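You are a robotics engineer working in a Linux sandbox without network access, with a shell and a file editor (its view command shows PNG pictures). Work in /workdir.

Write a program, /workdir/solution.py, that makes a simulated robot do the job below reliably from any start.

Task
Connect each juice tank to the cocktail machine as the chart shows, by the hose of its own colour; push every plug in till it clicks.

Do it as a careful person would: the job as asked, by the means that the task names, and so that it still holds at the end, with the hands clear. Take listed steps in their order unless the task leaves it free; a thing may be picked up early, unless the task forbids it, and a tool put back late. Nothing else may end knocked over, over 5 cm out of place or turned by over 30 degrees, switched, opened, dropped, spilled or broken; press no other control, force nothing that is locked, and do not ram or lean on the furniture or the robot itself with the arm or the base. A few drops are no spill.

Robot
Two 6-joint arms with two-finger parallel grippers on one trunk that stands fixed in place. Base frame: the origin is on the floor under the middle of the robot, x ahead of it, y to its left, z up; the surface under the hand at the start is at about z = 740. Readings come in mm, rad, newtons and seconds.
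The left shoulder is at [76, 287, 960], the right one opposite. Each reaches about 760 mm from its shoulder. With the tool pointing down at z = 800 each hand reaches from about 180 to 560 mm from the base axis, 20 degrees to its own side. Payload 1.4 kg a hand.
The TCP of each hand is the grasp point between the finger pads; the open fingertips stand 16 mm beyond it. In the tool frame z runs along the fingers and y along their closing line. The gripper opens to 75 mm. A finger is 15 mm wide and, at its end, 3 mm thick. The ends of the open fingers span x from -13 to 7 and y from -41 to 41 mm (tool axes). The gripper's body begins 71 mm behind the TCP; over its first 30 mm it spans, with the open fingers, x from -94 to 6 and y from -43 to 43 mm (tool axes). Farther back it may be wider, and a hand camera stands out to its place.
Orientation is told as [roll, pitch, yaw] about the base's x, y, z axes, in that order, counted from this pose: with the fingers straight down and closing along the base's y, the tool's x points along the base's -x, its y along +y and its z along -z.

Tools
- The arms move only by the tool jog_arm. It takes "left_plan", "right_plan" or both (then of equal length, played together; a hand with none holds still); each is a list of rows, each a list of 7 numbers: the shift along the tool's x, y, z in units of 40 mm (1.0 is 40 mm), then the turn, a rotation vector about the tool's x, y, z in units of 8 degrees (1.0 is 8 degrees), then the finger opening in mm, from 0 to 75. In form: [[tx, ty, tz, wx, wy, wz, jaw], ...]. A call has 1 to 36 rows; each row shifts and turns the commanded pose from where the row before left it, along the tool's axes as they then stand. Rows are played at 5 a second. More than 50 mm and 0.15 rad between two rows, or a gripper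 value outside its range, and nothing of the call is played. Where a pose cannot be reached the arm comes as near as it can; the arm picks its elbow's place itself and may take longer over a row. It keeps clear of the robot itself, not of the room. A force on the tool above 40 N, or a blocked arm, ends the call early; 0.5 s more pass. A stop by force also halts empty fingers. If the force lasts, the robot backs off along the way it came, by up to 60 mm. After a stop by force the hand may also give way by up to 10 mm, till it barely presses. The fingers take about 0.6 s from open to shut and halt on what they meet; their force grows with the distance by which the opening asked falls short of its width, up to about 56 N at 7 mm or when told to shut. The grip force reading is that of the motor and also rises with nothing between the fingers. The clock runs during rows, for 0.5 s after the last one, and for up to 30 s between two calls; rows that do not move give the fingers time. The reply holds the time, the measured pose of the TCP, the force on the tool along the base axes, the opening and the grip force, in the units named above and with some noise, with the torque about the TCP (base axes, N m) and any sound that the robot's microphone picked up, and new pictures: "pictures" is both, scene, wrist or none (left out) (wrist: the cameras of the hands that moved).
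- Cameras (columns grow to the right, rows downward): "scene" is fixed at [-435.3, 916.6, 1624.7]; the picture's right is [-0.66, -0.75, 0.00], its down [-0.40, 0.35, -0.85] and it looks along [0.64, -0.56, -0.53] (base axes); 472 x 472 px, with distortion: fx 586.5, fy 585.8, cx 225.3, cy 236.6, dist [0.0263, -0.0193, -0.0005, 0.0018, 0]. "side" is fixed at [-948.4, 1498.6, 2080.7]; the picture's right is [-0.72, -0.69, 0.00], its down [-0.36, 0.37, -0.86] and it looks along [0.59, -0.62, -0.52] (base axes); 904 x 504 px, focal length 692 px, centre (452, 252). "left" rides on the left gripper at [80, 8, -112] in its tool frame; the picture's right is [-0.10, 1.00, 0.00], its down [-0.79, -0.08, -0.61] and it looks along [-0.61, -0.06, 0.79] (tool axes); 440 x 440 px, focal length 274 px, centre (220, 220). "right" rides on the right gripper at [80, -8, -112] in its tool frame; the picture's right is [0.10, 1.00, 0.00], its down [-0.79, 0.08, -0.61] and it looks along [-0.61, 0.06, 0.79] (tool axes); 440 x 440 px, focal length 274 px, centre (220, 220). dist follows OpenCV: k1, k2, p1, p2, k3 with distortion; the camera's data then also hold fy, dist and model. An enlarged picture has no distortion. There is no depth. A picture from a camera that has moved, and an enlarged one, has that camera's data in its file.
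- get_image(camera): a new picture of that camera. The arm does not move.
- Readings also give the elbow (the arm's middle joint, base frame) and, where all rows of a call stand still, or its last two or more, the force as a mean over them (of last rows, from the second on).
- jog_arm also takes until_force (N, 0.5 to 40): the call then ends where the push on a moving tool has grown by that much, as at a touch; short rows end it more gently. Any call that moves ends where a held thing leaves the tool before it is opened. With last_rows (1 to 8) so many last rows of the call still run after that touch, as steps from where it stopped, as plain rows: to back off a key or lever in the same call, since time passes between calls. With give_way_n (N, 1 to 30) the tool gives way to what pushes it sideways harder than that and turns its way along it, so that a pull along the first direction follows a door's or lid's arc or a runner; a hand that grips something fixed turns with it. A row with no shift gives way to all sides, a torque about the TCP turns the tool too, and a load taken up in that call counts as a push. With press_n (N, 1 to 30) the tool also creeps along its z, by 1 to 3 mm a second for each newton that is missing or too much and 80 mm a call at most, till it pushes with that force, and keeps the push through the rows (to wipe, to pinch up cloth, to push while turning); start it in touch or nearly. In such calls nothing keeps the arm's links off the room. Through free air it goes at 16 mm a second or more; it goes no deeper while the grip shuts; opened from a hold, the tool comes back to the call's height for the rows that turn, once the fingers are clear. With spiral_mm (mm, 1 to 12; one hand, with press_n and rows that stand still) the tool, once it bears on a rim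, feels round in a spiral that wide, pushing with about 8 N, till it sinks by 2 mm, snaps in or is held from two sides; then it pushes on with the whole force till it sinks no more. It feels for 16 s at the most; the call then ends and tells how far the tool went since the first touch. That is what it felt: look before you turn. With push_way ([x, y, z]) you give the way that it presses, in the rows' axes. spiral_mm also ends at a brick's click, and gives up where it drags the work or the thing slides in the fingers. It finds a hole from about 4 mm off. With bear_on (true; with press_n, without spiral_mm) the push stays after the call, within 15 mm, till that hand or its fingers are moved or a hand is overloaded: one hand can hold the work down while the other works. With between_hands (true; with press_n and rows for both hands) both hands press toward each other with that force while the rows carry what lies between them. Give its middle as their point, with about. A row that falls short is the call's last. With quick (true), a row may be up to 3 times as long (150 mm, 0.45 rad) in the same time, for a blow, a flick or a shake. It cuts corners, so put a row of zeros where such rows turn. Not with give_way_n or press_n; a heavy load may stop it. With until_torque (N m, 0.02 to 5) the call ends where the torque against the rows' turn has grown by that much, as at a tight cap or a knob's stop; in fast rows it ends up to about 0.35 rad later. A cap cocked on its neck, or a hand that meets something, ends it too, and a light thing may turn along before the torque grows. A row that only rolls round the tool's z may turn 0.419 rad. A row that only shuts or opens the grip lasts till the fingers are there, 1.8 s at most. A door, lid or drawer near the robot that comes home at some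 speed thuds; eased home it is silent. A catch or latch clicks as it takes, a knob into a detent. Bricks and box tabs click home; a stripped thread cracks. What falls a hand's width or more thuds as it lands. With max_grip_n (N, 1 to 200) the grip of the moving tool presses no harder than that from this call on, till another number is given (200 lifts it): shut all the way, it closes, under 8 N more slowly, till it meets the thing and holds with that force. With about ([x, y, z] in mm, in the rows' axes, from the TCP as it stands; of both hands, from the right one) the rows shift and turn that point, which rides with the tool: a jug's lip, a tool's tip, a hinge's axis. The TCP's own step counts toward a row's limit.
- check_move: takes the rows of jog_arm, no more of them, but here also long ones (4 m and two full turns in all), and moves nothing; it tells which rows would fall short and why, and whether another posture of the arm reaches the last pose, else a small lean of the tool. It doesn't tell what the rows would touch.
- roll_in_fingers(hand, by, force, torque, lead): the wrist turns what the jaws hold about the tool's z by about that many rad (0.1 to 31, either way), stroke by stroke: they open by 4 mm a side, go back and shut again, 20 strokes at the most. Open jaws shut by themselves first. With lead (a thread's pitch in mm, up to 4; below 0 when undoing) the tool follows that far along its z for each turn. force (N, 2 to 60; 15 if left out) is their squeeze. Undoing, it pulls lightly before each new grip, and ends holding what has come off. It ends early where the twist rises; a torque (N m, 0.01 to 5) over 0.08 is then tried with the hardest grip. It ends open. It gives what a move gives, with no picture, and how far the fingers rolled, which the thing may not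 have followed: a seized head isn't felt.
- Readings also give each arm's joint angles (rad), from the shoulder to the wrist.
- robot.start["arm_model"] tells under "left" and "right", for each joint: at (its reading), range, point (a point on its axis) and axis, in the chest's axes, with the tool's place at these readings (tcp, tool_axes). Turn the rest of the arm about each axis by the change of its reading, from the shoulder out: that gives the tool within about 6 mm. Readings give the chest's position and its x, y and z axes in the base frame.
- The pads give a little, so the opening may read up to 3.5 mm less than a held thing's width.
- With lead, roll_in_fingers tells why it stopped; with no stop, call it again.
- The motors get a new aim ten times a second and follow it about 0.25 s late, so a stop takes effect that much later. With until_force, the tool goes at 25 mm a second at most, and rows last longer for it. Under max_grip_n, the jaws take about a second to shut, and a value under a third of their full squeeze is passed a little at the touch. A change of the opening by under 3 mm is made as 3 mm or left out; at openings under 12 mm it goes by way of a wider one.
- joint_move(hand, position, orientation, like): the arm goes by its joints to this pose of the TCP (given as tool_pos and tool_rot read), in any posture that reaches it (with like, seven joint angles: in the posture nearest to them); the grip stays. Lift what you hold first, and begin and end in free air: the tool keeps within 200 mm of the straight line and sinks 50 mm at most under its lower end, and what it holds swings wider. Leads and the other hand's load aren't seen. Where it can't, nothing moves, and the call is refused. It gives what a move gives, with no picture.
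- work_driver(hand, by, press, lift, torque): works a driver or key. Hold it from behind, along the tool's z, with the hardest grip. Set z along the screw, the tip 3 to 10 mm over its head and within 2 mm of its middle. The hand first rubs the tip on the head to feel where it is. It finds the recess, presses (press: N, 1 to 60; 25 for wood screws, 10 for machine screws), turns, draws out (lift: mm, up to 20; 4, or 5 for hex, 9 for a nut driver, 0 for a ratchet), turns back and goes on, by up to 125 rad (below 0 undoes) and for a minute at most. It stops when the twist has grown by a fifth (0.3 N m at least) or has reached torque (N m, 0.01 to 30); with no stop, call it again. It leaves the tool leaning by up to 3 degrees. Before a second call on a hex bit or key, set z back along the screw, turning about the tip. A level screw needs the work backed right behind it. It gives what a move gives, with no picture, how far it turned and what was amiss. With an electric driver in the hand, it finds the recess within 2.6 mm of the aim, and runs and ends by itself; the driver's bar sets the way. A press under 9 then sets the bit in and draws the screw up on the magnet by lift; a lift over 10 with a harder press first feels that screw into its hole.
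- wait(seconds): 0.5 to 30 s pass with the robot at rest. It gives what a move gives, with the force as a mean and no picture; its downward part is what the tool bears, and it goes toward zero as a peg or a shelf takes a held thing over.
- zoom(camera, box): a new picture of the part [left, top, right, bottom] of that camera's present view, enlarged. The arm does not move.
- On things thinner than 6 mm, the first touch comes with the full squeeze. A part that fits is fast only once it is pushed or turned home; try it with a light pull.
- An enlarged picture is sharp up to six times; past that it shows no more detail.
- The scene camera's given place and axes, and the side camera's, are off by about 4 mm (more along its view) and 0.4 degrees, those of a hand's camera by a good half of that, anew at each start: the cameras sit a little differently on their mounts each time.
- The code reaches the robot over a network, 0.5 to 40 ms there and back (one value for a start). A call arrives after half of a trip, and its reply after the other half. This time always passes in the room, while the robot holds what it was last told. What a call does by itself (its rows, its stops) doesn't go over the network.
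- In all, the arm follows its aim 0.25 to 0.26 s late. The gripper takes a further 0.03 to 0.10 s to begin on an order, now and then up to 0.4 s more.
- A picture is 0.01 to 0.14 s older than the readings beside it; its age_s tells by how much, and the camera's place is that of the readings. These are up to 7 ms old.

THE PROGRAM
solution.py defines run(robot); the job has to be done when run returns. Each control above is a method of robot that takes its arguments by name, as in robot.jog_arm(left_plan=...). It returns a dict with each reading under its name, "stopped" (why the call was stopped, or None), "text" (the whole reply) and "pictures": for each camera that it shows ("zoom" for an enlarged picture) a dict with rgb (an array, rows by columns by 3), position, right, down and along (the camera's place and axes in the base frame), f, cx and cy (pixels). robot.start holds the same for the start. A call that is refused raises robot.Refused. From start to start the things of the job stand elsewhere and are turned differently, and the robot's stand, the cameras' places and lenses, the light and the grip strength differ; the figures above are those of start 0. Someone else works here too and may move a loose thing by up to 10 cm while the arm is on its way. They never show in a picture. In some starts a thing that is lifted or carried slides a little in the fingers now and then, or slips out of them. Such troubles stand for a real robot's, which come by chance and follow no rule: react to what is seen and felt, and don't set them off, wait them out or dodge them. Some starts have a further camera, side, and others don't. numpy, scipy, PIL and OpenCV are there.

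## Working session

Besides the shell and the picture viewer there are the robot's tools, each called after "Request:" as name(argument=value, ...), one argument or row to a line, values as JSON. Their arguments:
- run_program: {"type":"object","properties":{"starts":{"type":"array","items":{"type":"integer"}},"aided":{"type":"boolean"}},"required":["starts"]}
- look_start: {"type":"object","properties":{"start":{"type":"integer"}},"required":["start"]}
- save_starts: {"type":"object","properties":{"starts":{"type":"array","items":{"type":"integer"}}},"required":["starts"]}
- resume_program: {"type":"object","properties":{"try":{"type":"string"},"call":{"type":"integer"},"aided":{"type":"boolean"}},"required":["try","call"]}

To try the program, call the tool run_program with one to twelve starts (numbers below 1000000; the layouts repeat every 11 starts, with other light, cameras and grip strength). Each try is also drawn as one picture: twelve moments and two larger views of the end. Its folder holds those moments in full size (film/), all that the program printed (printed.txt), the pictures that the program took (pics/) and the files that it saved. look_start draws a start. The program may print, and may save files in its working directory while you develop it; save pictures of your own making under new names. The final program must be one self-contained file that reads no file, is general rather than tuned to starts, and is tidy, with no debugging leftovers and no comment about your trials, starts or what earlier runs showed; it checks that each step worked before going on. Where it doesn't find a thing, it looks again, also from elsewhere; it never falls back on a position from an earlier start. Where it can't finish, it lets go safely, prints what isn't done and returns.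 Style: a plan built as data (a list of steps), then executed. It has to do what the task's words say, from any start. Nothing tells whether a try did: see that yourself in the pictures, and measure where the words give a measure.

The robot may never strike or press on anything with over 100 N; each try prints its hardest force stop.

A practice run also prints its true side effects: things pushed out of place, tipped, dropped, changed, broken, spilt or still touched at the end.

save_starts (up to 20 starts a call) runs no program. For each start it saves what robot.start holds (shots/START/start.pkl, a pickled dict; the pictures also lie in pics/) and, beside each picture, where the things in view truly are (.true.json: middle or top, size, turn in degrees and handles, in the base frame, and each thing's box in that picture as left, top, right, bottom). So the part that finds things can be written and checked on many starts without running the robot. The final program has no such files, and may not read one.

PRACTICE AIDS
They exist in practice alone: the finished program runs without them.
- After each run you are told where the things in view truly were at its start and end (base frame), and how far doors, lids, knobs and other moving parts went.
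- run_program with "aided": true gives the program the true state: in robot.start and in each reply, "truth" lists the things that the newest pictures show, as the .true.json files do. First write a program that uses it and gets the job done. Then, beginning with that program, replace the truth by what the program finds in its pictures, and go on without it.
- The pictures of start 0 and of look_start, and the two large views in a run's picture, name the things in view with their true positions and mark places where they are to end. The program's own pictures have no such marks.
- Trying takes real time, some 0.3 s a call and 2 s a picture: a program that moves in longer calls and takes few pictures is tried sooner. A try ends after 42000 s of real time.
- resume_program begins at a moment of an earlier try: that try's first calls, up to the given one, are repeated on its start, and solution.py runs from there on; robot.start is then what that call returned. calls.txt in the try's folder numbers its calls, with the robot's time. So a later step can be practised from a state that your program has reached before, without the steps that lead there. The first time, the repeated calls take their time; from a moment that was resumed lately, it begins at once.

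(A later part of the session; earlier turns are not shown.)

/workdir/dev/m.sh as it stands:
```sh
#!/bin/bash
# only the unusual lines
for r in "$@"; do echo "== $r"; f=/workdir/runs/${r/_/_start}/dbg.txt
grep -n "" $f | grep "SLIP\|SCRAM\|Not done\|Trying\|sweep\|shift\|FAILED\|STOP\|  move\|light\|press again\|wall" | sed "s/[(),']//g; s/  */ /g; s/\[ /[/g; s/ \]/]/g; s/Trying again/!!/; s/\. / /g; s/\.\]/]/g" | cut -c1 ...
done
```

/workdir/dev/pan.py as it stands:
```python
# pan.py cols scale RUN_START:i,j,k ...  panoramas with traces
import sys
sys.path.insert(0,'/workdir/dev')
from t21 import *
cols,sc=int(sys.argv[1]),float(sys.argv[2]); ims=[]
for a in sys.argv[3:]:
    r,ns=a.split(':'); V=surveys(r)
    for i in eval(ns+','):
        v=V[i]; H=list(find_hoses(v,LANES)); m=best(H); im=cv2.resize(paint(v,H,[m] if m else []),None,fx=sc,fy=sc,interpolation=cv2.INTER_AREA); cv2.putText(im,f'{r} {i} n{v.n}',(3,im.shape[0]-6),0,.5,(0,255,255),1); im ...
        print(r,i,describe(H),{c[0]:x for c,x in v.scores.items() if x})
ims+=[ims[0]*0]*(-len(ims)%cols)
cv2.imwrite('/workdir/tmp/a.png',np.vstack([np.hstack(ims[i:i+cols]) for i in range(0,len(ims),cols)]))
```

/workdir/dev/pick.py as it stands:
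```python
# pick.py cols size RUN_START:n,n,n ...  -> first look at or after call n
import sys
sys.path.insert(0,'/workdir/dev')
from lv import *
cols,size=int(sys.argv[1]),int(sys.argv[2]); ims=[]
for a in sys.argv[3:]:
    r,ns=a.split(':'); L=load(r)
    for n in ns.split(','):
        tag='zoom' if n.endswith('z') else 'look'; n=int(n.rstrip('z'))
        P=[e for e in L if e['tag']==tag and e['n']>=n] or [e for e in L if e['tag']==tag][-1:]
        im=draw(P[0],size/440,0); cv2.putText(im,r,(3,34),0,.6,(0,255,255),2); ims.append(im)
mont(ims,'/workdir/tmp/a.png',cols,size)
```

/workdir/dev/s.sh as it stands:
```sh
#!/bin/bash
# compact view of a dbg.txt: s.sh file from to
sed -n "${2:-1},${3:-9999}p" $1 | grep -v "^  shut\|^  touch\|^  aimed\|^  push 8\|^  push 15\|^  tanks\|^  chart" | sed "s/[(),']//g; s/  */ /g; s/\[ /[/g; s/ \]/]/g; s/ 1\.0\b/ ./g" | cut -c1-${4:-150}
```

Request:
run_program(
  starts=[0,1,2,3,4,5,6,7,8,9,10],
  aided=true,
)

```text
start 0: the program ran to its end; ended at 1404 s after 1083 calls; force stops 0; side effects: none; picture: runs/027_start0/film.png
truly, at the start (base frame, mm): green hose middle [289.0, 388.0, 744.0]; green hose plug middle [406.0, 392.0, 748.0], turned -103.0 degrees; green hose plug middle [393.0, 334.0, 748.0], turned -103.0 degrees; red hose middle [295.0, 146.0, 746.0]; red hose plug middle [394.0, 209.0, 748.0], turned -72.0 degrees; red hose plug middle [412.0, 150.0, 748.0], turned -74.0 degrees; orange hose middle [296.0, 66.0, 746.0]; orange hose plug middle [410.0, 44.0, 749.0], turned -115.0 degrees; orange hose plug middle [389.0, -6.0, 748.0], turned -114.0 degrees; yellow hose middle [275.0, -219.0, 751.0]; yellow hose plug middle [389.0, -182.0, 750.0], turned -55.0 degrees; yellow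 hose plug middle [343.0, -117.0, 748.0], turned -49.0 degrees; blue hose middle [262.0, -259.0, 744.0]; blue hose plug middle [378.0, -278.0, 748.0], turned -84.0 degrees; blue hose plug middle [372.0, -223.0, 749.0], turned -86.0 degrees; purple hose middle [258.0, -395.0, 744.0]
truly, at the end (base frame, mm): green hose middle [370.0, 212.0, 765.0]; green hose plug middle [475.0, 323.0, 780.0], turned -91.0 degrees; green hose plug middle [466.0, 87.0, 780.0], turned -94.0 degrees; red hose middle [368.0, 125.0, 764.0]; red hose plug middle [473.0, 243.0, 780.0], turned -91.0 degrees; red hose plug middle [463.0, -3.0, 780.0], turned -94.0 degrees; orange hose middle [361.0, 60.0, 762.0]; orange hose plug middle [469.0, 163.0, 780.0], turned -91.0 degrees; orange hose plug middle [461.0, -49.0, 780.0], turned -93.0 degrees; yellow hose middle [360.0, -83.0, 766.0]; yellow hose plug middle [454.0, -216.0, 780.0], turned -93.0 degrees; yellow hose plug middle [464.0, 41.0, 780.0], turned -91.0 degrees; blue hose middle [348.0, -189.0, 764.0]; blue hose plug middle [450.0, -296.0, 780.0], turned -93.0 degrees; blue hose plug middle [459.0, -94.0, 780.0], turned -92.0 degrees; purple hose middle [349.0, -252.0, 766.0]

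start 1: the program ran to its end; ended at 1837 s after 1423 calls; force stops 0; side effects: none; picture: runs/027_start1/film.png
truly, at the start (base frame, mm): green hose middle [253.0, 306.0, 744.0]; green hose plug middle [368.0, 330.0, 748.0], turned -93.0 degrees; green hose plug middle [365.0, 271.0, 748.0], turned -93.0 degrees; red hose middle [281.0, 180.0, 746.0]; red hose plug middle [389.0, 204.0, 748.0], turned -92.0 degrees; red hose plug middle [395.0, 182.0, 749.0], turned -76.0 degrees; orange hose middle [304.0, 89.0, 744.0]; orange hose plug middle [419.0, 105.0, 748.0], turned -97.0 degrees; orange hose plug middle [415.0, 48.0, 748.0], turned -96.0 degrees; yellow hose middle [329.0, 33.0, 751.0]; yellow hose plug middle [429.0, -19.0, 749.0], turned 54.0 degrees; yellow hose plug middle [428.0, 11.0, 750.0], turned 88.0 degrees; blue hose middle [269.0, -161.0, 744.0]; blue hose plug middle [373.0, -221.0, 748.0], turned -106.0 degrees; blue hose plug middle [380.0, -168.0, 748.0], turned -111.0 degrees; purple hose middle [281.0, -337.0, 744.0]
truly, at the end (base frame, mm): green hose middle [385.0, 228.0, 765.0]; green hose plug middle [492.0, 337.0, 780.0], turned -91.0 degrees; green hose plug middle [480.0, 101.0, 780.0], turned -94.0 degrees; red hose middle [383.0, 140.0, 766.0]; red hose plug middle [488.0, 257.0, 780.0], turned -91.0 degrees; red hose plug middle [476.0, 11.0, 780.0], turned -94.0 degrees; orange hose middle [374.0, 76.0, 763.0]; orange hose plug middle [484.0, 177.0, 780.0], turned -91.0 degrees; orange hose plug middle [474.0, -34.0, 780.0], turned -94.0 degrees; yellow hose middle [374.0, -69.0, 767.0]; yellow hose plug middle [478.0, 55.0, 780.0], turned 89.0 degrees; yellow hose plug middle [463.0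, -201.0, 780.0], turned 86.0 degrees; blue hose middle [351.0, -116.0, 755.0]; blue hose plug middle [449.0, -208.0, 749.0], turned -118.0 degrees; blue hose plug middle [472.0, -80.0, 780.0], turned -92.0 degrees; purple hose middle [361.0, -236.0, 766.0]
FAILED the blue plug isn't home in its tank
FAILED the blue plug isn't home in its tank
Not done the blue plug isn't home in its tank

start 2: the program ran to its end; ended at 2079 s after 1505 calls; force stops 0; side effects: none; picture: runs/027_start2/film.png
truly, at the start (base frame, mm): green hose middle [250.0, 377.0, 747.0]; green hose plug middle [349.0, 350.0, 751.0], turned 85.0 degrees; green hose plug middle [340.0, 314.0, 749.0], turned 47.0 degrees; red hose middle [282.0, 221.0, 744.0]; red hose plug middle [391.0, 261.0, 748.0], turned -86.0 degrees; red hose plug middle [398.0, 201.0, 748.0], turned -84.0 degrees; orange hose middle [290.0, 88.0, 744.0]; orange hose plug middle [407.0, 84.0, 748.0], turned -107.0 degrees; orange hose plug middle [390.0, 27.0, 748.0], turned -107.0 degrees; yellow hose middle [258.0, -47.0, 744.0]; yellow hose plug middle [370.0, -81.0, 748.0], turned -93.0 degrees; yellow hose plug middle [373.0, -22.0, 748.0], turned -93.0 degrees; blue hose middle [268.0, -178.0, 744.0]; blue hose plug middle [367.0, -242.0, 748.0], turned -108.0 degrees; blue hose plug middle [385.0, -185.0, 748.0], turned -108.0 degrees; purple hose middle [291.0, -418.0, 744.0]
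truly, at the end (base frame, mm): green hose middle [360.0, 244.0, 763.0]; green hose plug middle [463.0, 129.0, 780.0], turned 90.0 degrees; green hose plug middle [456.0, 365.0, 780.0], turned 93.0 degrees; red hose middle [362.0, 158.0, 766.0]; red hose plug middle [459.0, 286.0, 780.0], turned -87.0 degrees; red hose plug middle [465.0, 39.0, 780.0], turned -90.0 degrees; orange hose middle [359.0, 98.0, 762.0]; orange hose plug middle [461.0, 206.0, 780.0], turned -88.0 degrees; orange hose plug middle [466.0, -6.0, 780.0], turned -89.0 degrees; yellow hose middle [369.0, -47.0, 767.0]; yellow hose plug middle [470.0, -173.0, 780.0], turned -90.0 degrees; yellow hose plug middle [464.0, 83.0, 780.0], turned -87.0 degrees; blue hose middle [363.0, -154.0, 765.0]; blue hose plug middle [472.0, -254.0, 780.0], turned -89.0 degrees; blue hose plug middle [467.0, -52.0, 780.0], turned -88.0 degrees; purple hose middle [369.0, -217.0, 767.0]
FAILED the loose hoses don't stay sorted

start 3: the program ran to its end; ended at 2473 s after 1901 calls; force stops 1, the hardest at 45 N; side effects: none; picture: runs/027_start3/film.png
truly, at the start (base frame, mm): green hose middle [297.0, 370.0, 744.0]; green hose plug middle [403.0, 420.0, 748.0], turned -79.0 degrees; green hose plug middle [414.0, 361.0, 748.0], turned -79.0 degrees; red hose middle [277.0, 157.0, 744.0]; red hose plug middle [375.0, 221.0, 748.0], turned -72.0 degrees; red hose plug middle [394.0, 164.0, 748.0], turned -72.0 degrees; orange hose middle [301.0, 19.0, 744.0]; orange hose plug middle [397.0, 87.0, 748.0], turned -70.0 degrees; orange hose plug middle [418.0, 31.0, 748.0], turned -70.0 degrees; yellow hose middle [281.0, -97.0, 744.0]; yellow hose plug middle [398.0, -103.0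, 748.0], turned -79.0 degrees; yellow hose plug middle [387.0, -45.0, 748.0], turned -79.0 degrees; blue hose middle [286.0, -235.0, 746.0]; blue hose plug middle [363.0, -153.0, 749.0], turned -28.0 degrees; blue hose plug middle [338.0, -136.0, 748.0], turned -43.0 degrees; purple hose middle [284.0, -269.0, 746.0]
truly, at the end (base frame, mm): green hose middle [358.0, 260.0, 763.0]; green hose plug middle [459.0, 374.0, 780.0], turned -88.0 degrees; green hose plug middle [459.0, 137.0, 780.0], turned -90.0 degrees; red hose middle [362.0, 170.0, 763.0]; red hose plug middle [460.0, 294.0, 780.0], turned -88.0 degrees; red hose plug middle [462.0, 47.0, 780.0], turned -91.0 degrees; orange hose middle [358.0, 106.0, 760.0]; orange hose plug middle [460.0, 214.0, 780.0], turned -88.0 degrees; orange hose plug middle [463.0, 2.0, 780.0], turned -91.0 degrees; yellow hose middle [339.0, 111.0, 765.0]; yellow hose plug middle [462.0, 92.0, 780.0], turned -89.0 degrees; yellow hose plug middle [442.0, 149.0, 750.0], turned -87.0 degrees; blue hose middle [357.0, -145.0, 767.0]; blue hose plug middle [466.0, -246.0, 780.0], turned -90.0 degrees; blue hose plug middle [463.0, -44.0, 780.0], turned -89.0 degrees; purple hose middle [359.0, -108.0, 761.0]
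FAILED the yellow plug isn't home in its tank
FAILED the purple plug isn't home in its tank
ABORTED at call 1902

start 4: the program ran to its end; ended at 1531 s after 1163 calls; force stops 0; side effects: none; picture: runs/027_start4/film.png
truly, at the start (base frame, mm): green hose middle [276.0, 410.0, 744.0]; green hose plug middle [394.0, 403.0, 748.0], turned -108.0 degrees; green hose plug middle [375.0, 346.0, 748.0], turned -108.0 degrees; red hose middle [276.0, 170.0, 744.0]; red hose plug middle [381.0, 222.0, 748.0], turned -78.0 degrees; red hose plug middle [393.0, 164.0, 748.0], turned -78.0 degrees; orange hose middle [238.0, 43.0, 744.0]; orange hose plug middle [350.0, 79.0, 748.0], turned -87.0 degrees; orange hose plug middle [353.0, 20.0, 748.0], turned -87.0 degrees; yellow hose middle [285.0, -116.0, 751.0]; yellow hose plug middle [393.0, -80.0, 749.0], turned -58.0 degrees; yellow hose plug middle [375.0, -44.0, 749.0], turned -65.0 degrees; blue hose middle [294.0, -150.0, 756.0]; blue hose plug middle [414.0, -183.0, 749.0], turned -94.0 degrees; blue hose plug middle [402.0, -115.0, 750.0], turned -90.0 degrees; purple hose middle [292.0, -212.0, 749.0]
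truly, at the end (base frame, mm): green hose middle [349.0, 259.0, 766.0]; green hose plug middle [446.0, 377.0, 780.0], turned -87.0 degrees; green hose plug middle [454.0, 140.0, 780.0], turned -89.0 degrees; red hose middle [354.0, 171.0, 764.0]; red hose plug middle [449.0, 297.0, 780.0], turned -86.0 degrees; red hose plug middle [458.0, 51.0, 780.0], turned -89.0 degrees; orange hose middle [351.0, 107.0, 761.0]; orange hose plug middle [452.0, 217.0, 780.0], turned -87.0 degrees; orange hose plug middle [459.0, 6.0, 780.0], turned -89.0 degrees; yellow hose middle [362.0, -35.0, 766.0]; yellow hose plug middle [464.0, -162.0, 780.0], turned -89.0 degrees; yellow hose plug middle [456.0, 95.0, 780.0], turned -87.0 degrees; blue hose middle [357.0, -143.0, 764.0]; blue hose plug middle [467.0, -242.0, 780.0], turned -89.0 degrees; blue hose plug middle [461.0, -40.0, 780.0], turned -87.0 degrees; purple hose middle [364.0, -206.0, 766.0]

start 5: the program ran to its end; ended at 2110 s after 1590 calls; force stops 6, the hardest at 50 N; side effects: none; picture: runs/027_start5/film.png
truly, at the start (base frame, mm): green hose middle [288.0, 340.0, 744.0]; green hose plug middle [400.0, 375.0, 748.0], turned -87.0 degrees; green hose plug middle [402.0, 316.0, 748.0], turned -87.0 degrees; red hose middle [301.0, 218.0, 746.0]; red hose plug middle [413.0, 268.0, 748.0], turned -78.0 degrees; red hose plug middle [412.0, 214.0, 749.0], turned -76.0 degrees; orange hose middle [297.0, 127.0, 747.0]; orange hose plug middle [411.0, 119.0, 748.0], turned -108.0 degrees; orange hose plug middle [402.0, 73.0, 748.0], turned -105.0 degrees; yellow hose middle [260.0, -11.0, 744.0]; yellow hose plug middle [357.0, -78.0, 748.0], turned -110.0 degrees; yellow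 hose plug middle [377.0, -21.0, 748.0], turned -110.0 degrees; blue hose middle [298.0, -201.0, 744.0]; blue hose plug middle [403.0, -252.0, 748.0], turned -101.0 degrees; blue hose plug middle [415.0, -194.0, 748.0], turned -101.0 degrees; purple hose middle [254.0, -324.0, 744.0]
truly, at the end (base frame, mm): green hose middle [367.0, 203.0, 766.0]; green hose plug middle [475.0, 312.0, 780.0], turned -92.0 degrees; green hose plug middle [462.0, 76.0, 780.0], turned -95.0 degrees; red hose middle [364.0, 115.0, 766.0]; red hose plug middle [471.0, 232.0, 780.0], turned -92.0 degrees; red hose plug middle [457.0, -14.0, 780.0], turned -95.0 degrees; orange hose middle [356.0, 49.0, 762.0]; orange hose plug middle [466.0, 152.0, 780.0], turned -92.0 degrees; orange hose plug middle [453.0, -60.0, 780.0], turned -92.0 degrees; yellow hose middle [332.0, 9.0, 758.0]; yellow hose plug middle [427.0, -66.0, 749.0], turned -110.0 degrees; yellow hose plug middle [459.0, 30.0, 780.0], turned -93.0 degrees; blue hose middle [339.0, -202.0, 760.0]; blue hose plug middle [440.0, -306.0, 780.0], turned -95.0 degrees; blue hose plug middle [451.0, -105.0, 780.0], turned -92.0 degrees; purple hose middle [339.0, -261.0, 764.0]
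FAILED the yellow plug isn't home in its tank
FAILED the yellow plug isn't home in its tank
Not done the yellow plug isn't home in its tank

start 6: the program ran to its end; ended at 1431 s after 1080 calls; force stops 0; side effects: none; picture: runs/027_start6/film.png
truly, at the start (base frame, mm): green hose middle [303.0, 379.0, 744.0]; green hose plug middle [421.0, 383.0, 748.0], turned -103.0 degrees; green hose plug middle [407.0, 325.0, 748.0], turned -103.0 degrees; red hose middle [312.0, 216.0, 744.0]; red hose plug middle [418.0, 266.0, 748.0], turned -80.0 degrees; red hose plug middle [429.0, 207.0, 748.0], turned -80.0 degrees; orange hose middle [291.0, 37.0, 744.0]; orange hose plug middle [400.0, 90.0, 748.0], turned -78.0 degrees; orange hose plug middle [404.0, 32.0, 748.0], turned -76.0 degrees; yellow hose middle [337.0, -89.0, 752.0]; yellow hose plug middle [415.0, 6.0, 749.0], turned -23.0 degrees; yellow hose plug middle [322.0, 36.0, 749.0], turned -9.0 degrees; blue hose middle [265.0, -127.0, 744.0]; blue hose plug middle [377.0, -171.0, 748.0], turned -98.0 degrees; blue hose plug middle [378.0, -111.0, 748.0], turned -98.0 degrees; purple hose middle [255.0, -334.0, 744.0]
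truly, at the end (base frame, mm): green hose middle [360.0, 241.0, 765.0]; green hose plug middle [462.0, 355.0, 780.0], turned -89.0 degrees; green hose plug middle [460.0, 119.0, 780.0], turned -92.0 degrees; red hose middle [363.0, 154.0, 764.0]; red hose plug middle [462.0, 275.0, 780.0], turned -89.0 degrees; red hose plug middle [462.0, 29.0, 780.0], turned -91.0 degrees; orange hose middle [357.0, 88.0, 761.0]; orange hose plug middle [462.0, 195.0, 780.0], turned -89.0 degrees; orange hose plug middle [461.0, -16.0, 780.0], turned -91.0 degrees; yellow hose middle [363.0, -55.0, 767.0]; yellow hose plug middle [461.0, -184.0, 780.0], turned -91.0 degrees; blue hose middle [354.0, -161.0, 765.0]; blue hose plug middle [461.0, -264.0, 780.0], turned -91.0 degrees; blue hose plug middle [462.0, -62.0, 780.0], turned -90.0 degrees; purple hose middle [358.0, -224.0, 766.0]; purple hose plug middle [461.0, -344.0, 780.0], turned -91.0 degrees

start 7: the program ran to its end; ended at 1425 s after 1071 calls; force stops 0; side effects: none; picture: runs/027_start7/film.png
truly, at the start (base frame, mm): green hose middle [243.0, 422.0, 744.0]; green hose plug middle [349.0, 373.0, 748.0], turned -129.0 degrees; green hose plug middle [312.0, 328.0, 748.0], turned -129.0 degrees; red hose middle [327.0, 254.0, 744.0]; red hose plug middle [443.0, 272.0, 748.0], turned -96.0 degrees; red hose plug middle [437.0, 213.0, 748.0], turned -96.0 degrees; orange hose middle [256.0, 79.0, 744.0]; orange hose plug middle [362.0, 131.0, 748.0], turned -79.0 degrees; orange hose plug middle [373.0, 73.0, 748.0], turned -79.0 degrees; yellow hose middle [313.0, -108.0, 744.0]; yellow hose plug middle [436.0, -106.0, 748.0], turned -60.0 degrees; yellow hose plug middle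 [406.0, -54.0, 748.0], turned -60.0 degrees; blue hose middle [251.0, -202.0, 744.0]; blue hose plug middle [364.0, -236.0, 749.0], turned -92.0 degrees; blue hose plug middle [364.0, -169.0, 748.0], turned -88.0 degrees; purple hose middle [282.0, -260.0, 746.0]
truly, at the end (base frame, mm): green hose middle [374.0, 250.0, 764.0]; green hose plug middle [474.0, 366.0, 780.0], turned -88.0 degrees; green hose plug middle [476.0, 130.0, 780.0], turned -91.0 degrees; red hose middle [377.0, 163.0, 763.0]; red hose plug middle [475.0, 286.0, 780.0], turned -88.0 degrees; red hose plug middle [477.0, 40.0, 780.0], turned -91.0 degrees; orange hose middle [372.0, 99.0, 761.0]; orange hose plug middle [476.0, 206.0, 780.0], turned -88.0 degrees; orange hose plug middle [478.0, -5.0, 780.0], turned -90.0 degrees; yellow hose middle [379.0, -38.0, 766.0]; yellow hose plug middle [479.0, -173.0, 780.0], turned -90.0 degrees; yellow hose plug middle [477.0, 84.0, 780.0], turned -88.0 degrees; blue hose middle [372.0, -152.0, 764.0]; blue hose plug middle [480.0, -253.0, 780.0], turned -90.0 degrees; blue hose plug middle [478.0, -51.0, 780.0], turned -88.0 degrees; purple hose middle [377.0, -215.0, 767.0]

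start 8: the program ran to its end; ended at 1309 s after 1020 calls; force stops 0; side effects: none; picture: runs/027_start8/film.png
truly, at the start (base frame, mm): green hose middle [268.0, 338.0, 744.0]; green hose plug middle [365.0, 404.0, 748.0], turned -71.0 degrees; green hose plug middle [385.0, 347.0, 748.0], turned -71.0 degrees; red hose middle [309.0, 217.0, 747.0]; red hose plug middle [415.0, 252.0, 749.0], turned 116.0 degrees; red hose plug middle [408.0, 209.0, 751.0], turned 75.0 degrees; orange hose middle [273.0, 101.0, 744.0]; orange hose plug middle [391.0, 98.0, 748.0], turned -106.0 degrees; orange hose plug middle [375.0, 41.0, 748.0], turned -106.0 degrees; yellow hose middle [270.0, -71.0, 744.0]; yellow hose plug middle [385.0, -92.0, 748.0], turned -85.0 degrees; yellow hose plug middle [381.0, -32.0, 748.0], turned -86.0 degrees; blue hose middle [239.0, -248.0, 744.0]; blue hose plug middle [356.0, -257.0, 748.0], turned -80.0 degrees; blue hose plug middle [345.0, -198.0, 748.0], turned -80.0 degrees; purple hose middle [315.0, -260.0, 746.0]
truly, at the end (base frame, mm): green hose middle [341.0, 233.0, 765.0]; green hose plug middle [436.0, 353.0, 780.0], turned -86.0 degrees; green hose plug middle [448.0, 117.0, 780.0], turned -88.0 degrees; red hose middle [347.0, 147.0, 767.0]; red hose plug middle [453.0, 27.0, 780.0], turned 92.0 degrees; red hose plug middle [439.0, 273.0, 780.0], turned 94.0 degrees; orange hose middle [346.0, 81.0, 762.0]; orange hose plug middle [444.0, 193.0, 780.0], turned -86.0 degrees; orange hose plug middle [456.0, -18.0, 780.0], turned -88.0 degrees; yellow hose middle [359.0, -59.0, 769.0]; yellow hose plug middle [464.0, -185.0, 780.0], turned -88.0 degrees; yellow hose plug middle [451.0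, 71.0, 780.0], turned -86.0 degrees; blue hose middle [356.0, -168.0, 765.0]; blue hose plug middle [469.0, -265.0, 780.0], turned -88.0 degrees; blue hose plug middle [458.0, -64.0, 780.0], turned -87.0 degrees; purple hose middle [364.0, -237.0, 766.0]

start 9: the program ran to its end; ended at 1220 s after 933 calls; force stops 1, the hardest at 40 N; side effects: none; picture: runs/027_start9/film.png
truly, at the start (base frame, mm): green hose middle [297.0, 311.0, 744.0]; green hose plug middle [396.0, 375.0, 748.0], turned -71.0 degrees; green hose plug middle [414.0, 318.0, 748.0], turned -73.0 degrees; red hose middle [305.0, 216.0, 747.0]; red hose plug middle [413.0, 192.0, 748.0], turned -117.0 degrees; red hose plug middle [408.0, 171.0, 748.0], turned -100.0 degrees; orange hose middle [253.0, 73.0, 744.0]; orange hose plug middle [370.0, 83.0, 748.0], turned -100.0 degrees; orange hose plug middle [360.0, 24.0, 748.0], turned -100.0 degrees; yellow hose middle [252.0, -139.0, 746.0]; yellow hose plug middle [363.0, -151.0, 749.0], turned -81.0 degrees; yellow hose plug middle [365.0, -106.0, 748.0], turned -88.0 degrees; blue hose middle [278.0, -180.0, 744.0]; blue hose plug middle [367.0, -253.0, 748.0], turned -112.0 degrees; blue hose plug middle [396.0, -200.0, 748.0], turned -115.0 degrees; purple hose middle [276.0, -448.0, 744.0]
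truly, at the end (base frame, mm): green hose middle [358.0, 204.0, 766.0]; green hose plug middle [464.0, 313.0, 780.0], turned -91.0 degrees; green hose plug middle [453.0, 77.0, 780.0], turned -94.0 degrees; red hose middle [356.0, 116.0, 766.0]; red hose plug middle [461.0, 233.0, 780.0], turned -91.0 degrees; red hose plug middle [449.0, -13.0, 780.0], turned -94.0 degrees; orange hose middle [348.0, 52.0, 762.0]; orange hose plug middle [457.0, 153.0, 780.0], turned -92.0 degrees; orange hose plug middle [447.0, -58.0, 780.0], turned -93.0 degrees; yellow hose middle [347.0, -93.0, 768.0]; yellow hose plug middle [440.0, -226.0, 780.0], turned -94.0 degrees; yellow hose plug middle [451.0, 31.0, 780.0], turned -91.0 degrees; blue hose middle [334.0, -198.0, 766.0]; blue hose plug middle [436.0, -306.0, 780.0], turned -93.0 degrees; blue hose plug middle [445.0, -104.0, 780.0], turned -92.0 degrees; purple hose middle [335.0, -261.0, 767.0]

start 10: the program ran to its end; ended at 1371 s after 1057 calls; force stops 0; side effects: none; picture: runs/027_start10/film.png
truly, at the start (base frame, mm): green hose middle [300.0, 393.0, 744.0]; green hose plug middle [416.0, 376.0, 748.0], turned -113.0 degrees; green hose plug middle [392.0, 321.0, 748.0], turned -113.0 degrees; red hose middle [305.0, 185.0, 744.0]; red hose plug middle [395.0, 261.0, 748.0], turned -65.0 degrees; red hose plug middle [421.0, 206.0, 748.0], turned -66.0 degrees; orange hose middle [322.0, 67.0, 747.0]; orange hose plug middle [429.0, 106.0, 748.0], turned 117.0 degrees; orange hose plug middle [419.0, 58.0, 751.0], turned 75.0 degrees; yellow hose middle [295.0, -136.0, 744.0]; yellow hose plug middle [402.0, -98.0, 748.0], turned -56.0 degrees; yellow hose plug middle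 [382.0, -55.0, 748.0], turned -60.0 degrees; blue hose middle [292.0, -243.0, 749.0]; blue hose plug middle [411.0, -237.0, 749.0], turned -73.0 degrees; blue hose plug middle [397.0, -189.0, 748.0], turned -78.0 degrees; purple hose middle [237.0, -279.0, 744.0]
truly, at the end (base frame, mm): green hose middle [376.0, 245.0, 765.0]; green hose plug middle [478.0, 359.0, 780.0], turned -89.0 degrees; green hose plug middle [475.0, 122.0, 780.0], turned -92.0 degrees; red hose middle [376.0, 157.0, 763.0]; red hose plug middle [477.0, 279.0, 780.0], turned -89.0 degrees; red hose plug middle [474.0, 32.0, 780.0], turned -92.0 degrees; orange hose middle [371.0, 93.0, 764.0]; orange hose plug middle [473.0, -13.0, 780.0], turned 88.0 degrees; orange hose plug middle [476.0, 199.0, 780.0], turned 90.0 degrees; yellow hose middle [378.0, -66.0, 769.0]; yellow hose plug middle [471.0, -181.0, 780.0], turned -91.0 degrees; yellow hose plug middle [475.0, 76.0, 780.0], turned -89.0 degrees; blue hose middle [372.0, -131.0, 767.0]; blue hose plug middle [470.0, -260.0, 780.0], turned -92.0 degrees; blue hose plug middle [473.0, -58.0, 780.0], turned -91.0 degrees; purple hose middle [368.0, -219.0, 766.0]
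```

```bash
cd /workdir; cp -r src tmp/src_v8; for r in 1 3 5; do dev/m.sh 027_$r | grep -v " move\|blocked" | cut -c1-64 | sed 's/stopped in row//; s/the //g' | head -62 | tr '\n' '|'; echo; echo; done; for r in 0 2 4 6 7 8 9 10; do echo $r $(grep -c SLIP runs/027_start$r/dbg.txt) $(grep -c Trying runs/027_start$r/dbg.txt); done | tr '\n' ';'
```

```text
== 027_1|10: shift blue [-105 -213] -14 to [-124 -242]|16: STOP None chest axes: [[1.0 0.0 0.0] [0.0 1.0 0.0] [0.0 0.0 |18: shift blue [-102 -162] -3 to [-120 -188]|24: STOP None chest axes: [[1.0 0.0 0.0] [0.0 1.0 0.0] [0.0 0.0 |27: shift red [-104 189] 17 to [-65 181]|36: shift red [-91 234] 1 to [-72 203]|42:SCRAMBLED|47: shift blue [-123 -191] -9 to [-50 -242]|56: shift purple [-80 -299] 2 to [-70 -336]|67: shift yellow [-59 -7] -33 to [-70 -180]|78: shift yellow [-81 -183] -24 to [-70 -92]|107: shift orange [-62 100] 29 to [-80 68]|184: shift red [-65 144] 30 to [-80 174]|309: SLIP at [-81 -231 33]|311:!!: purple plug has slid in fingers.|328: sweep blue [-72 -200] -25|331: shift blue [-77 -215] -45 to [-80 -225]|345: SLIP at [-64 -232 73]|347:!!: blue plug has slid in fingers.|352: sweep blue [-35 -197] -30|355: sweep blue [-36 -204] -20|358: shift blue [-36 -204] -30 to [-80 -224]|366: sweep blue [-49 -198] -25|373:!!: a hose holds plug back.|380:!!: a hose holds plug back.|389:!!: a hose holds plug back.|394: sweep blue [-41 -192] -35|397: shift blue [-42 -204] -32 to [-80 -224]|403:FAILED blue plug isnt home in its tank|410: sweep blue [-49 -199] -25|413: sweep blue [-49 -204] -20|416: shift blue [-48 -210] -34 to [-80 -225]|424: sweep blue [-48 -201] -25|427: sweep blue [-47 -208] -15|430: shift blue [-47 -212] -36 to [-80 -227]|438: sweep blue [-50 -204] -20|445:!!: a hose holds plug back.|452:!!: a hose holds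 plug back.|456: sweep blue [-38 -196] -30|459: sweep blue [-38 -203] -20|466:!!: a hose holds plug back.|467:FAILED blue plug isnt home in its tank|500:Not done blue plug isnt home in its tank|501:wall 4084|

== 027_3|10: shift blue [-114 -179] 61 to [-111 -278]|19: shift blue [-142 -177] 15 to [-130 -260]|27: shift orange [-79 62] 20 to [-46 99]|36: shift orange [-57 15] -19 to [-45 42]|42:SCRAMBLED|47: shift blue [-127 -284] -15 to [-70 -345]|56: shift blue [-89 -213] 18 to [-70 -242]|66: shift purple [-155 -313] -43 to [-70 -461]|75: shift purple [-115 -555] -28 to [-70 -416]|87: shift red [-99 196] 17 to [-70 207]|96: shift red [-73 133] 4 to [-70 160]|130: shift orange [-46 86] 21 to [-80 68]|222: SLIP at [-64 153 73]|224:!!: orange plug has slid in fingers.|227: shift orange [-37 156] 42 to [-60 71]|263: SLIP at [-62 30 77]|265:!!: yellow plug has slid in fingers.|296: sweep yellow [-27 84] 65|299: sweep yellow [-29 105] 45|304: shift yellow [-29 112] -10 to [-60 152]|315: sweep yellow [-42 139] 10|318: sweep yellow [-38 134] 15|321: shift yellow [-38 134] 10 to [-60 149]|332: sweep yellow [-43 138] 15|335: sweep yellow [-37 135] 15|345: STOP  7 right hand: force on tool pas|347:!!: a hose holds plug back.|354:!!: right hand is held off its goal by [6 4 20] mm.|357: sweep yellow [-35 131] 20|367:!!: a hose holds plug back.|368:FAILED yellow plug isnt home in its tank|399: SLIP at [-65 -150 77]|401:!!: purple plug has slid in fingers.|431:!!: no loose purple plug is to be seen.|441:!!: no loose purple plug is to be seen.|451:!!: no loose purple plug is to be seen.|461:!!: no loose purple plug is to be seen.|471:!!: no loose purple plug is to be seen.|481:!!: no loose purple plug is to be seen.|491:!!: no loose purple plug is to be seen.|501:!!: no loose purple plug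 is to be seen.|511:!!: no loose purple plug is to be seen.|521:!!: no loose purple plug is to be seen.|531:!!: no loose purple plug is to be seen.|541:!!: no loose purple plug is to be seen.|542:FAILED purple plug isnt home in its tank|568:!!: no loose purple plug is to be seen.|578:!!: no loose purple plug is to be seen.|588:!!: no loose purple plug is to be seen.|598:!!: no loose purple plug is to be seen.|608:!!: no loose purple plug is to be seen.|609:wall 4814|

== 027_5|10: shift red [-72 247] 18 to [-67 197]|19: shift red [-77 299] 15 to [-69 252]|29: shift orange [-75 108] -11 to [-91 70]|36: shift orange [-67 168] -8 to [-88 122]|42:SCRAMBLED|47: shift purple [-81 -306] -19 to [-50 -350]|56: shift blue [-53 -217] -7 to [-70 -285]|65: shift blue [-64 -183] 12 to [-70 -242]|76: shift red [-90 155] -14 to [-50 95]|85: shift orange [-98 73] -15 to [-70 14]|96: shift orange [-70 123] 18 to [-70 71]|108: shift red [-48 100] -7 to [-70 153]|120: shift yellow [-110 -45] -16 to [-70 -122]|129: shift yellow [-79 5] 18 to [-70 -72]|147: SLIP at [-62 20 69]|149:!!: orange plug has slid in fingers.|251: SLIP at [-64 151 71]|253:!!: orange plug has slid in fingers.|256: shift orange [-36 148] 41 to [-80 78]|309: SLIP at [-63 -149 75]|311:!!: yellow plug has slid in fingers.|314: sweep yellow [-29 -42] -25|317: shift yellow [-29 -42] -16 to [-80 -67]|325: sweep yellow [-50 -40] -25|328: sweep yellow [-50 -41] -25|331: shift yellow [-50 -41] -21 to [-80 -66]|339: sweep yellow [-54 -39] -25|342: sweep yellow [-54 -46] -20|349: STOP  10 right hand: force on tool pa|351: SLIP at [-83 -56 63]|353:!!: right arm was stopped on its way.|359:!!: fingers didnt close on plug.|366: SLIP at [-70 -28 28]|367: STOP  7 right hand: force on tool pas|368:!!: right arm was stopped on its way.|375:!!: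 a hose holds plug back.|376:FAILED yellow plug isnt home in its tank|421: SLIP at [-67 -310 71]|423:!!: purple plug has slid in fingers.|434: SLIP at [-69 -310 71]|436:!!: purple plug has slid in fingers.|481: sweep yellow [-46 -31] -15|484: sweep yellow [-44 -34] -10|487: shift yellow [-43 -35] -18 to [-80 -45]|495: sweep yellow [-56 -44] 0|498: sweep yellow [-54 -40] -5|501: shift yellow [-53 -43] -24 to [-80 -43]|507: STOP  4 right hand: force on tool pas|510: sweep yellow [-45 -46] 0|513: sweep yellow [-44 -42] -5|516: shift yellow [-44 -42] -21 to [-80 -47]|520:!!: fingers didnt close on plug.|521: STOP  5 right hand: force on tool pas|522: STOP  6 right hand: force on tool pas|523: STOP  5 right hand: force on tool pas|526: sweep yellow [-44 -46] 0|529: sweep yellow [-43 -42] 0|532: shift yellow [-42 -39] -20 to [-80 -44]|536:!!: fingers didnt close on plug.|537:FAILED yellow plug isnt home in its tank|567:Not done yellow plug isnt home in its tank|

0 2 2;2 3 4;4 5 5;6 1 1;7 4 4;8 1 2;9 1 1;10 3 4;
```

```bash
cd /workdir && dev/s.sh runs/027_start1/dbg.txt 356 373 110; echo; dev/s.sh runs/027_start5/dbg.txt 315 325 110; echo; dev/s.sh runs/027_start3/dbg.txt 255 300 110 | grep -v "down\|push\|eased"; dev/s.sh runs/027_start3/dbg.txt 392 426 110 | grep -v "down\|push\|eased"; grep -h "STOP" runs/02[4-7]_start*/dbg.txt | grep -v "blocked\|passed its limit" | cut -c1-100 | sort | uniq -c
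```

```text
 scan -270 True [b -36 -203 -30 0.9]
 scan -203 True [b -36 -204 -30 .]
 shift blue [-36. -204.] -30 to [-80. -224.]
 hover [-35.92 -203.76 8.67] -31 0 0.97 True -2.0 46.0 0.0 30.0 45.0 . 23.0
 down n1013 [-48.4 -203. 15.8] p46 F [0. 1. 2.] o 45.0 [-1.8 -0.6 -0.7]
 lifted n1015 [-60. -194.2 22.] p47 F [4. 1. -3.] o 15.2
 laid n1016 [-74. -202.1 33.] p50 F [5. 4. -2.] o 15.2
 scan -270 True [b -49 -198 -32 .]
 scan -198 True [b -49 -198 -31 0.9]
 sweep blue [-49. -198.] -25
 scan -270 True [b -48 -206 -34 .]
 scan -206 True [b -49 -206 -34 .]
 hover [-48.67 -205.85 8.75] -35 0 . True -2.0 46.0 0.0 30.0 45.0 . 23.0
 down n1048 [-60.7 -204.7 16.8] p45 F [1. 1. 2.] o 44.8 [-1.5 -1. 0.2]
 lifted n1050 [-76.5 -198.4 62.3] p42 F [7. 2. -16.] o 15.2
Trying again: a hose holds the plug back.

 scan -190 True [y -29 -41 -16 . b -70 -285 -4 . b -75 -242 -9 . p -55 -346 -3 .]
 scan -41 True [y -29 -42 -16 . b -75 -243 -7 0.8]
 shift yellow [-29. -42.] -16 to [-80. -67.]
 hover [-29.76 -42.04 9.16] -17 0 0.85 True -2.0 46.0 0.0 15.0 66.0 . 28.0
 down n874 [-40.8 -41.8 16.5] p46 F [-0. 0. 2.] o 66.0 [-0.1 -0.8 -0.1]
 lifted n876 [-59. -24.7 23.3] p46 F [4. 2. -2.] o 15.2
 laid n877 [-75. -33.9 34.6] p49 F [5. 5. -2.] o 15.2
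 scan -190 True [y -50 -39 -21 . b -75 -242 -8 . b -70 -285 -4 . p -55 -346 -3 .]
 scan -39 True [y -50 -40 -21 . b -75 -243 -8 0.7]
 sweep yellow [-50. -40.] -25

 survey -190 [y -128 -70 0 b -344 -325 0 p -464 -420 233]
STEP connect [yellow 4] call 674
 scan 68 True [y -91 -70 11 . y -79 -128 12 .]
 scan -99 True [y -91 -69 11 . y -79 -127 11 .]
 hover [-91.01 -69.38 8.79] 11 1 0.82 True -2.0 46.0 0.0 -0.0 27.0 0.0 0.0
 lifted n696 [-102.1 -72. 79.9] p45 F [-0. -1. -2.] o 16.0
 SLIP at [-62. 30. 77.]
 held [-0. -0. 0. 0. -0.] 0.0 True [-2.4 -0.92 44.23]
Trying again: the yellow plug has slid in the fingers.
 scan 68 True [y -70 -100 -29 .]
 scan -100 True [y -70 -99 -29 . y -23 60 12 0.4]
 scan -100 True [y -70 -99 -29 .]
 scan -240 True [y -70 -99 -28 . b -72 -323 73 . b -12 -343 71 . p -75 -419 4 .]
 scan 40 True [y -70 -100 -29 . y -23 31 -177 0.5]
 scan -240 True [y -70 -99 -28 . p -75 -420 4 0.9 p -86 -466 -45 0.6]
 scan 40 True [y -70 -100 -29 .]
 scan -380 True [b -72 -320 76 0.6 b -12 -342 71 0.9 p -88 -462 -45 . p -75 -418 -1 .]
 scan 180 True []
 hover [-70.28 -98.91 8.87] -29 1 0.88 True -2.0 46.0 0.0 -0.0 27.0 0.0 6.0
 lifted n764 [-82.7 -94.8 78.2] p45 F [-0. 0. -2.] o 15.5
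 held [-0.06 -0.3 -0.05 0.51 -0.08] 0.87 True [-3.35 -0.72 44.9]
 scan 68 True [y -25 81 -30 0.3]
 gap 4 0.86 [-0.32 -0.18 0.03] 0.9 True
STEP arrange [-190] call 789
 survey -190 [b -344 -324 0 p -464 -420 233]
STEP connect [yellow 9] call 801
 scan -190 True [b -12 -343 71 . b -72 -324 75 .]
 scan -52 True []
 scan -52 True []
 scan -192 True [b -12 -343 71 0.9 b -72 -323 75 .]
 scan 88 True [y -27 83 157 0.6]
 scan -192 True [y -27 84 -28 0.7 b -72 -324 75 . p -74 -421 6 .]
 sweep yellow [-27. 84.] 65
 scan -190 True [b -72 -324 74 . b -12 -343 72 .]
 scan 84 True [y -29 105 -9 0.8]
 sweep yellow [-29. 105.] 45
 scan -190 True [b -72 -324 73 . b -12 -343 72 .]
STEP connect [purple 8] call 1194
 scan -112 True [y -34 125 -7 0.7 b -29 -193 -19 . p -125 -85 -47 . p -157 -97 -82 .]
 scan -91 True [y -34 125 -6 0.8 b -28 -193 -19 . p -157 -97 -81 . p -125 -85 -46 .]
 hover [-156.7 -97.71 9.3] -82 -3 0.82 True -2.0 46.0 0.0 -0.0 27.0 0.0 .
 lifted n1212 [-163.5 -83.2 29.9] p45 F [1. -0. -2.] o 15.8
 SLIP at [-65. -150. 77.]
 held [0. 0. -0. 0. -0.] 0.0 True [-3.94 -0.8 48.68]
Trying again: the purple plug has slid in the fingers.
 scan -112 True [y -33 126 -4 0.6 b -28 -191 -23 0.9 p -59 -125 38 0.9 p -52 -147 2 0.9]
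 scan -136 True [b -28 -191 -24 . p -57 -123 38 0.6 p -52 -147 2 .]
 scan -136 True [y -32 127 -4 0.8 b -28 -191 -24 . p -52 -148 2 0.9 p -59 -125 38 0.8]
 hover [-52.64 -147.45 8.62] 2 2 0.79 True -2.0 46.0 0.0 -0.0 27.0 0.0 6.0
 lifted n1242 [-67. -153.8 30.7] p45 F [0. -0. -2.] o 15.5
 held [-0.28 -0.49 -0.16 -0.99 -0.19] 0.6 True [-1.8 0.14 43.09]
 STOP stopped in row 5 right hand: the arm was blocked hand on something outside; the commanded pose is now th
 scan -112 True [y -32 126 -4 0.7 b -28 -191 -24 0.8]
 gap 8 0.81 [-0.11 -0.08 0.07] . True
STEP arrange [-350] call 1268
STEP connect [purple 11] call 1268
 scan -350 True [b -28 -190 -24 .]
 scan -232 True [b -28 -190 -24 .]
 scan -232 True [b -28 -190 -24 .]
 scan -372 True [b -28 -190 -24 .]
 scan -92 True [y -32 126 -4 0.7 b -28 -191 -24 .]
     10    STOP None chest axes: [[1.0, 0.0, 0.0], [0.0, 1.0, 0.0], [0.0, 0.0, 1.0]]
```

```bash
cd /workdir && grep -n "lifted" runs/027_start1/dbg.txt | sed -n 1,40p | awk -F: '$1>335 && $1<350' | cut -c1-40; grep -n "lifted" runs/027_start5/dbg.txt | awk -F: '$1>300 && $1<312' | cut -c1-40; dev/m.sh 027_2 | grep " move\|FAIL\|SLIP\|!!" | head -24 | cut -c1-70;  python3 dev/pick.py 3 420 027_1:980 027_5:845 027_3:1276,1284,706,818
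```

```text
337:  lifted n929 [ -83.4 -211.4   33. ]
344:  lifted n947 [ -91.2 -217.6   34.8]
304:  lifted n814 [-84.9 -65.   31.8] p4
41: move blue 37 [-117.-254.j -70.-290.j]
50: move blue 39 [-81.-201.j -70.-237.j]
61: move red 391 [-94.+352.j -50.+308.j]
70: move red 219 [-47.+305.j -50.+301.j]
79: move green 77 [-120.+297.j -70.+437.j]
88: move green 193 [-105.+329.j -110.+373.j]
95: SLIP at [-116 333 60]
99: move green 187 [-94.+327.j -110.+371.j]
105:!!: the fingers didnt close on the plug.
107: move green 186 [-75.+325.j -110.+369.j]
118: move yellow 56 [-126 -40.j -70.-124.j]
127: move yellow 49 [-105.-10.j -70.-70.j]
187: move green 294 [-125.+161.j -70.+333.j]
197: move green 82 [-88.+147.j -70.+303.j]
204: SLIP at [-93 158 60]
207: move green 79 [-79.+149.j -70.+305.j]
216: move green 75 [-83.+170.j -70.+310.j]
223: SLIP at [-91 179 60]
226: move green 77 [-78.+167.j -70.+307.j]
235: move green 75 [-87.+153.j -70.+309.j]
244: move green 76 [-94.+148.j -70.+304.j]
253: move green 72 [-94.+154.j -70.+310.j]
262: move green 74 [-99.+155.j -70.+303.j]
271: move green 72 [-94.+152.j -70.+308.j]
```

View /workdir/tmp/a.png

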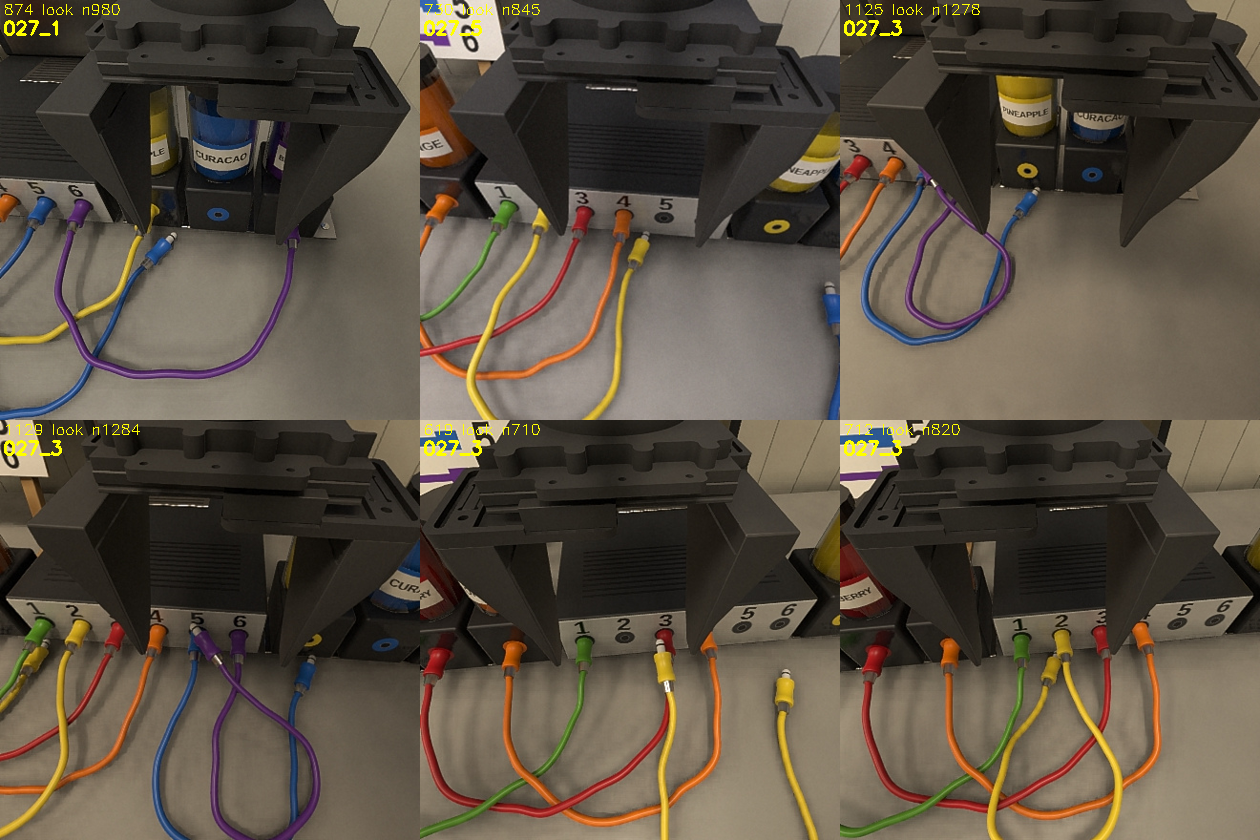

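```bash
cd /workdir && python3 dev/pan.py 3 0.5 027_2:3,4,5,6,8,9 027_3:0,2,3,4 027_2:13,14 2>&1 | cut -c1-100 | sed 's/{.*//'
```

```text
027_2 3 gg=1(.19,.00) 
027_2 4 gr=1(.00,.92) 
027_2 5 gr=2(.00,.91) 
027_2 6 gr=1(.97,.00)(.00,.95)(.00,.93) 
027_2 8 gr=1(.97,.00)(.00,.98)(.00,.91) 
027_2 9  
027_3 0 bp=2(.98,.00)(.00,.86) 
027_3 2 bp=1(.00,.93)(.90,.00)(.93,.00) 
027_3 3 bp=2(.00,.95) 
027_3 4 pp=1(.92,.65) 
027_2 13  
027_2 14  
```

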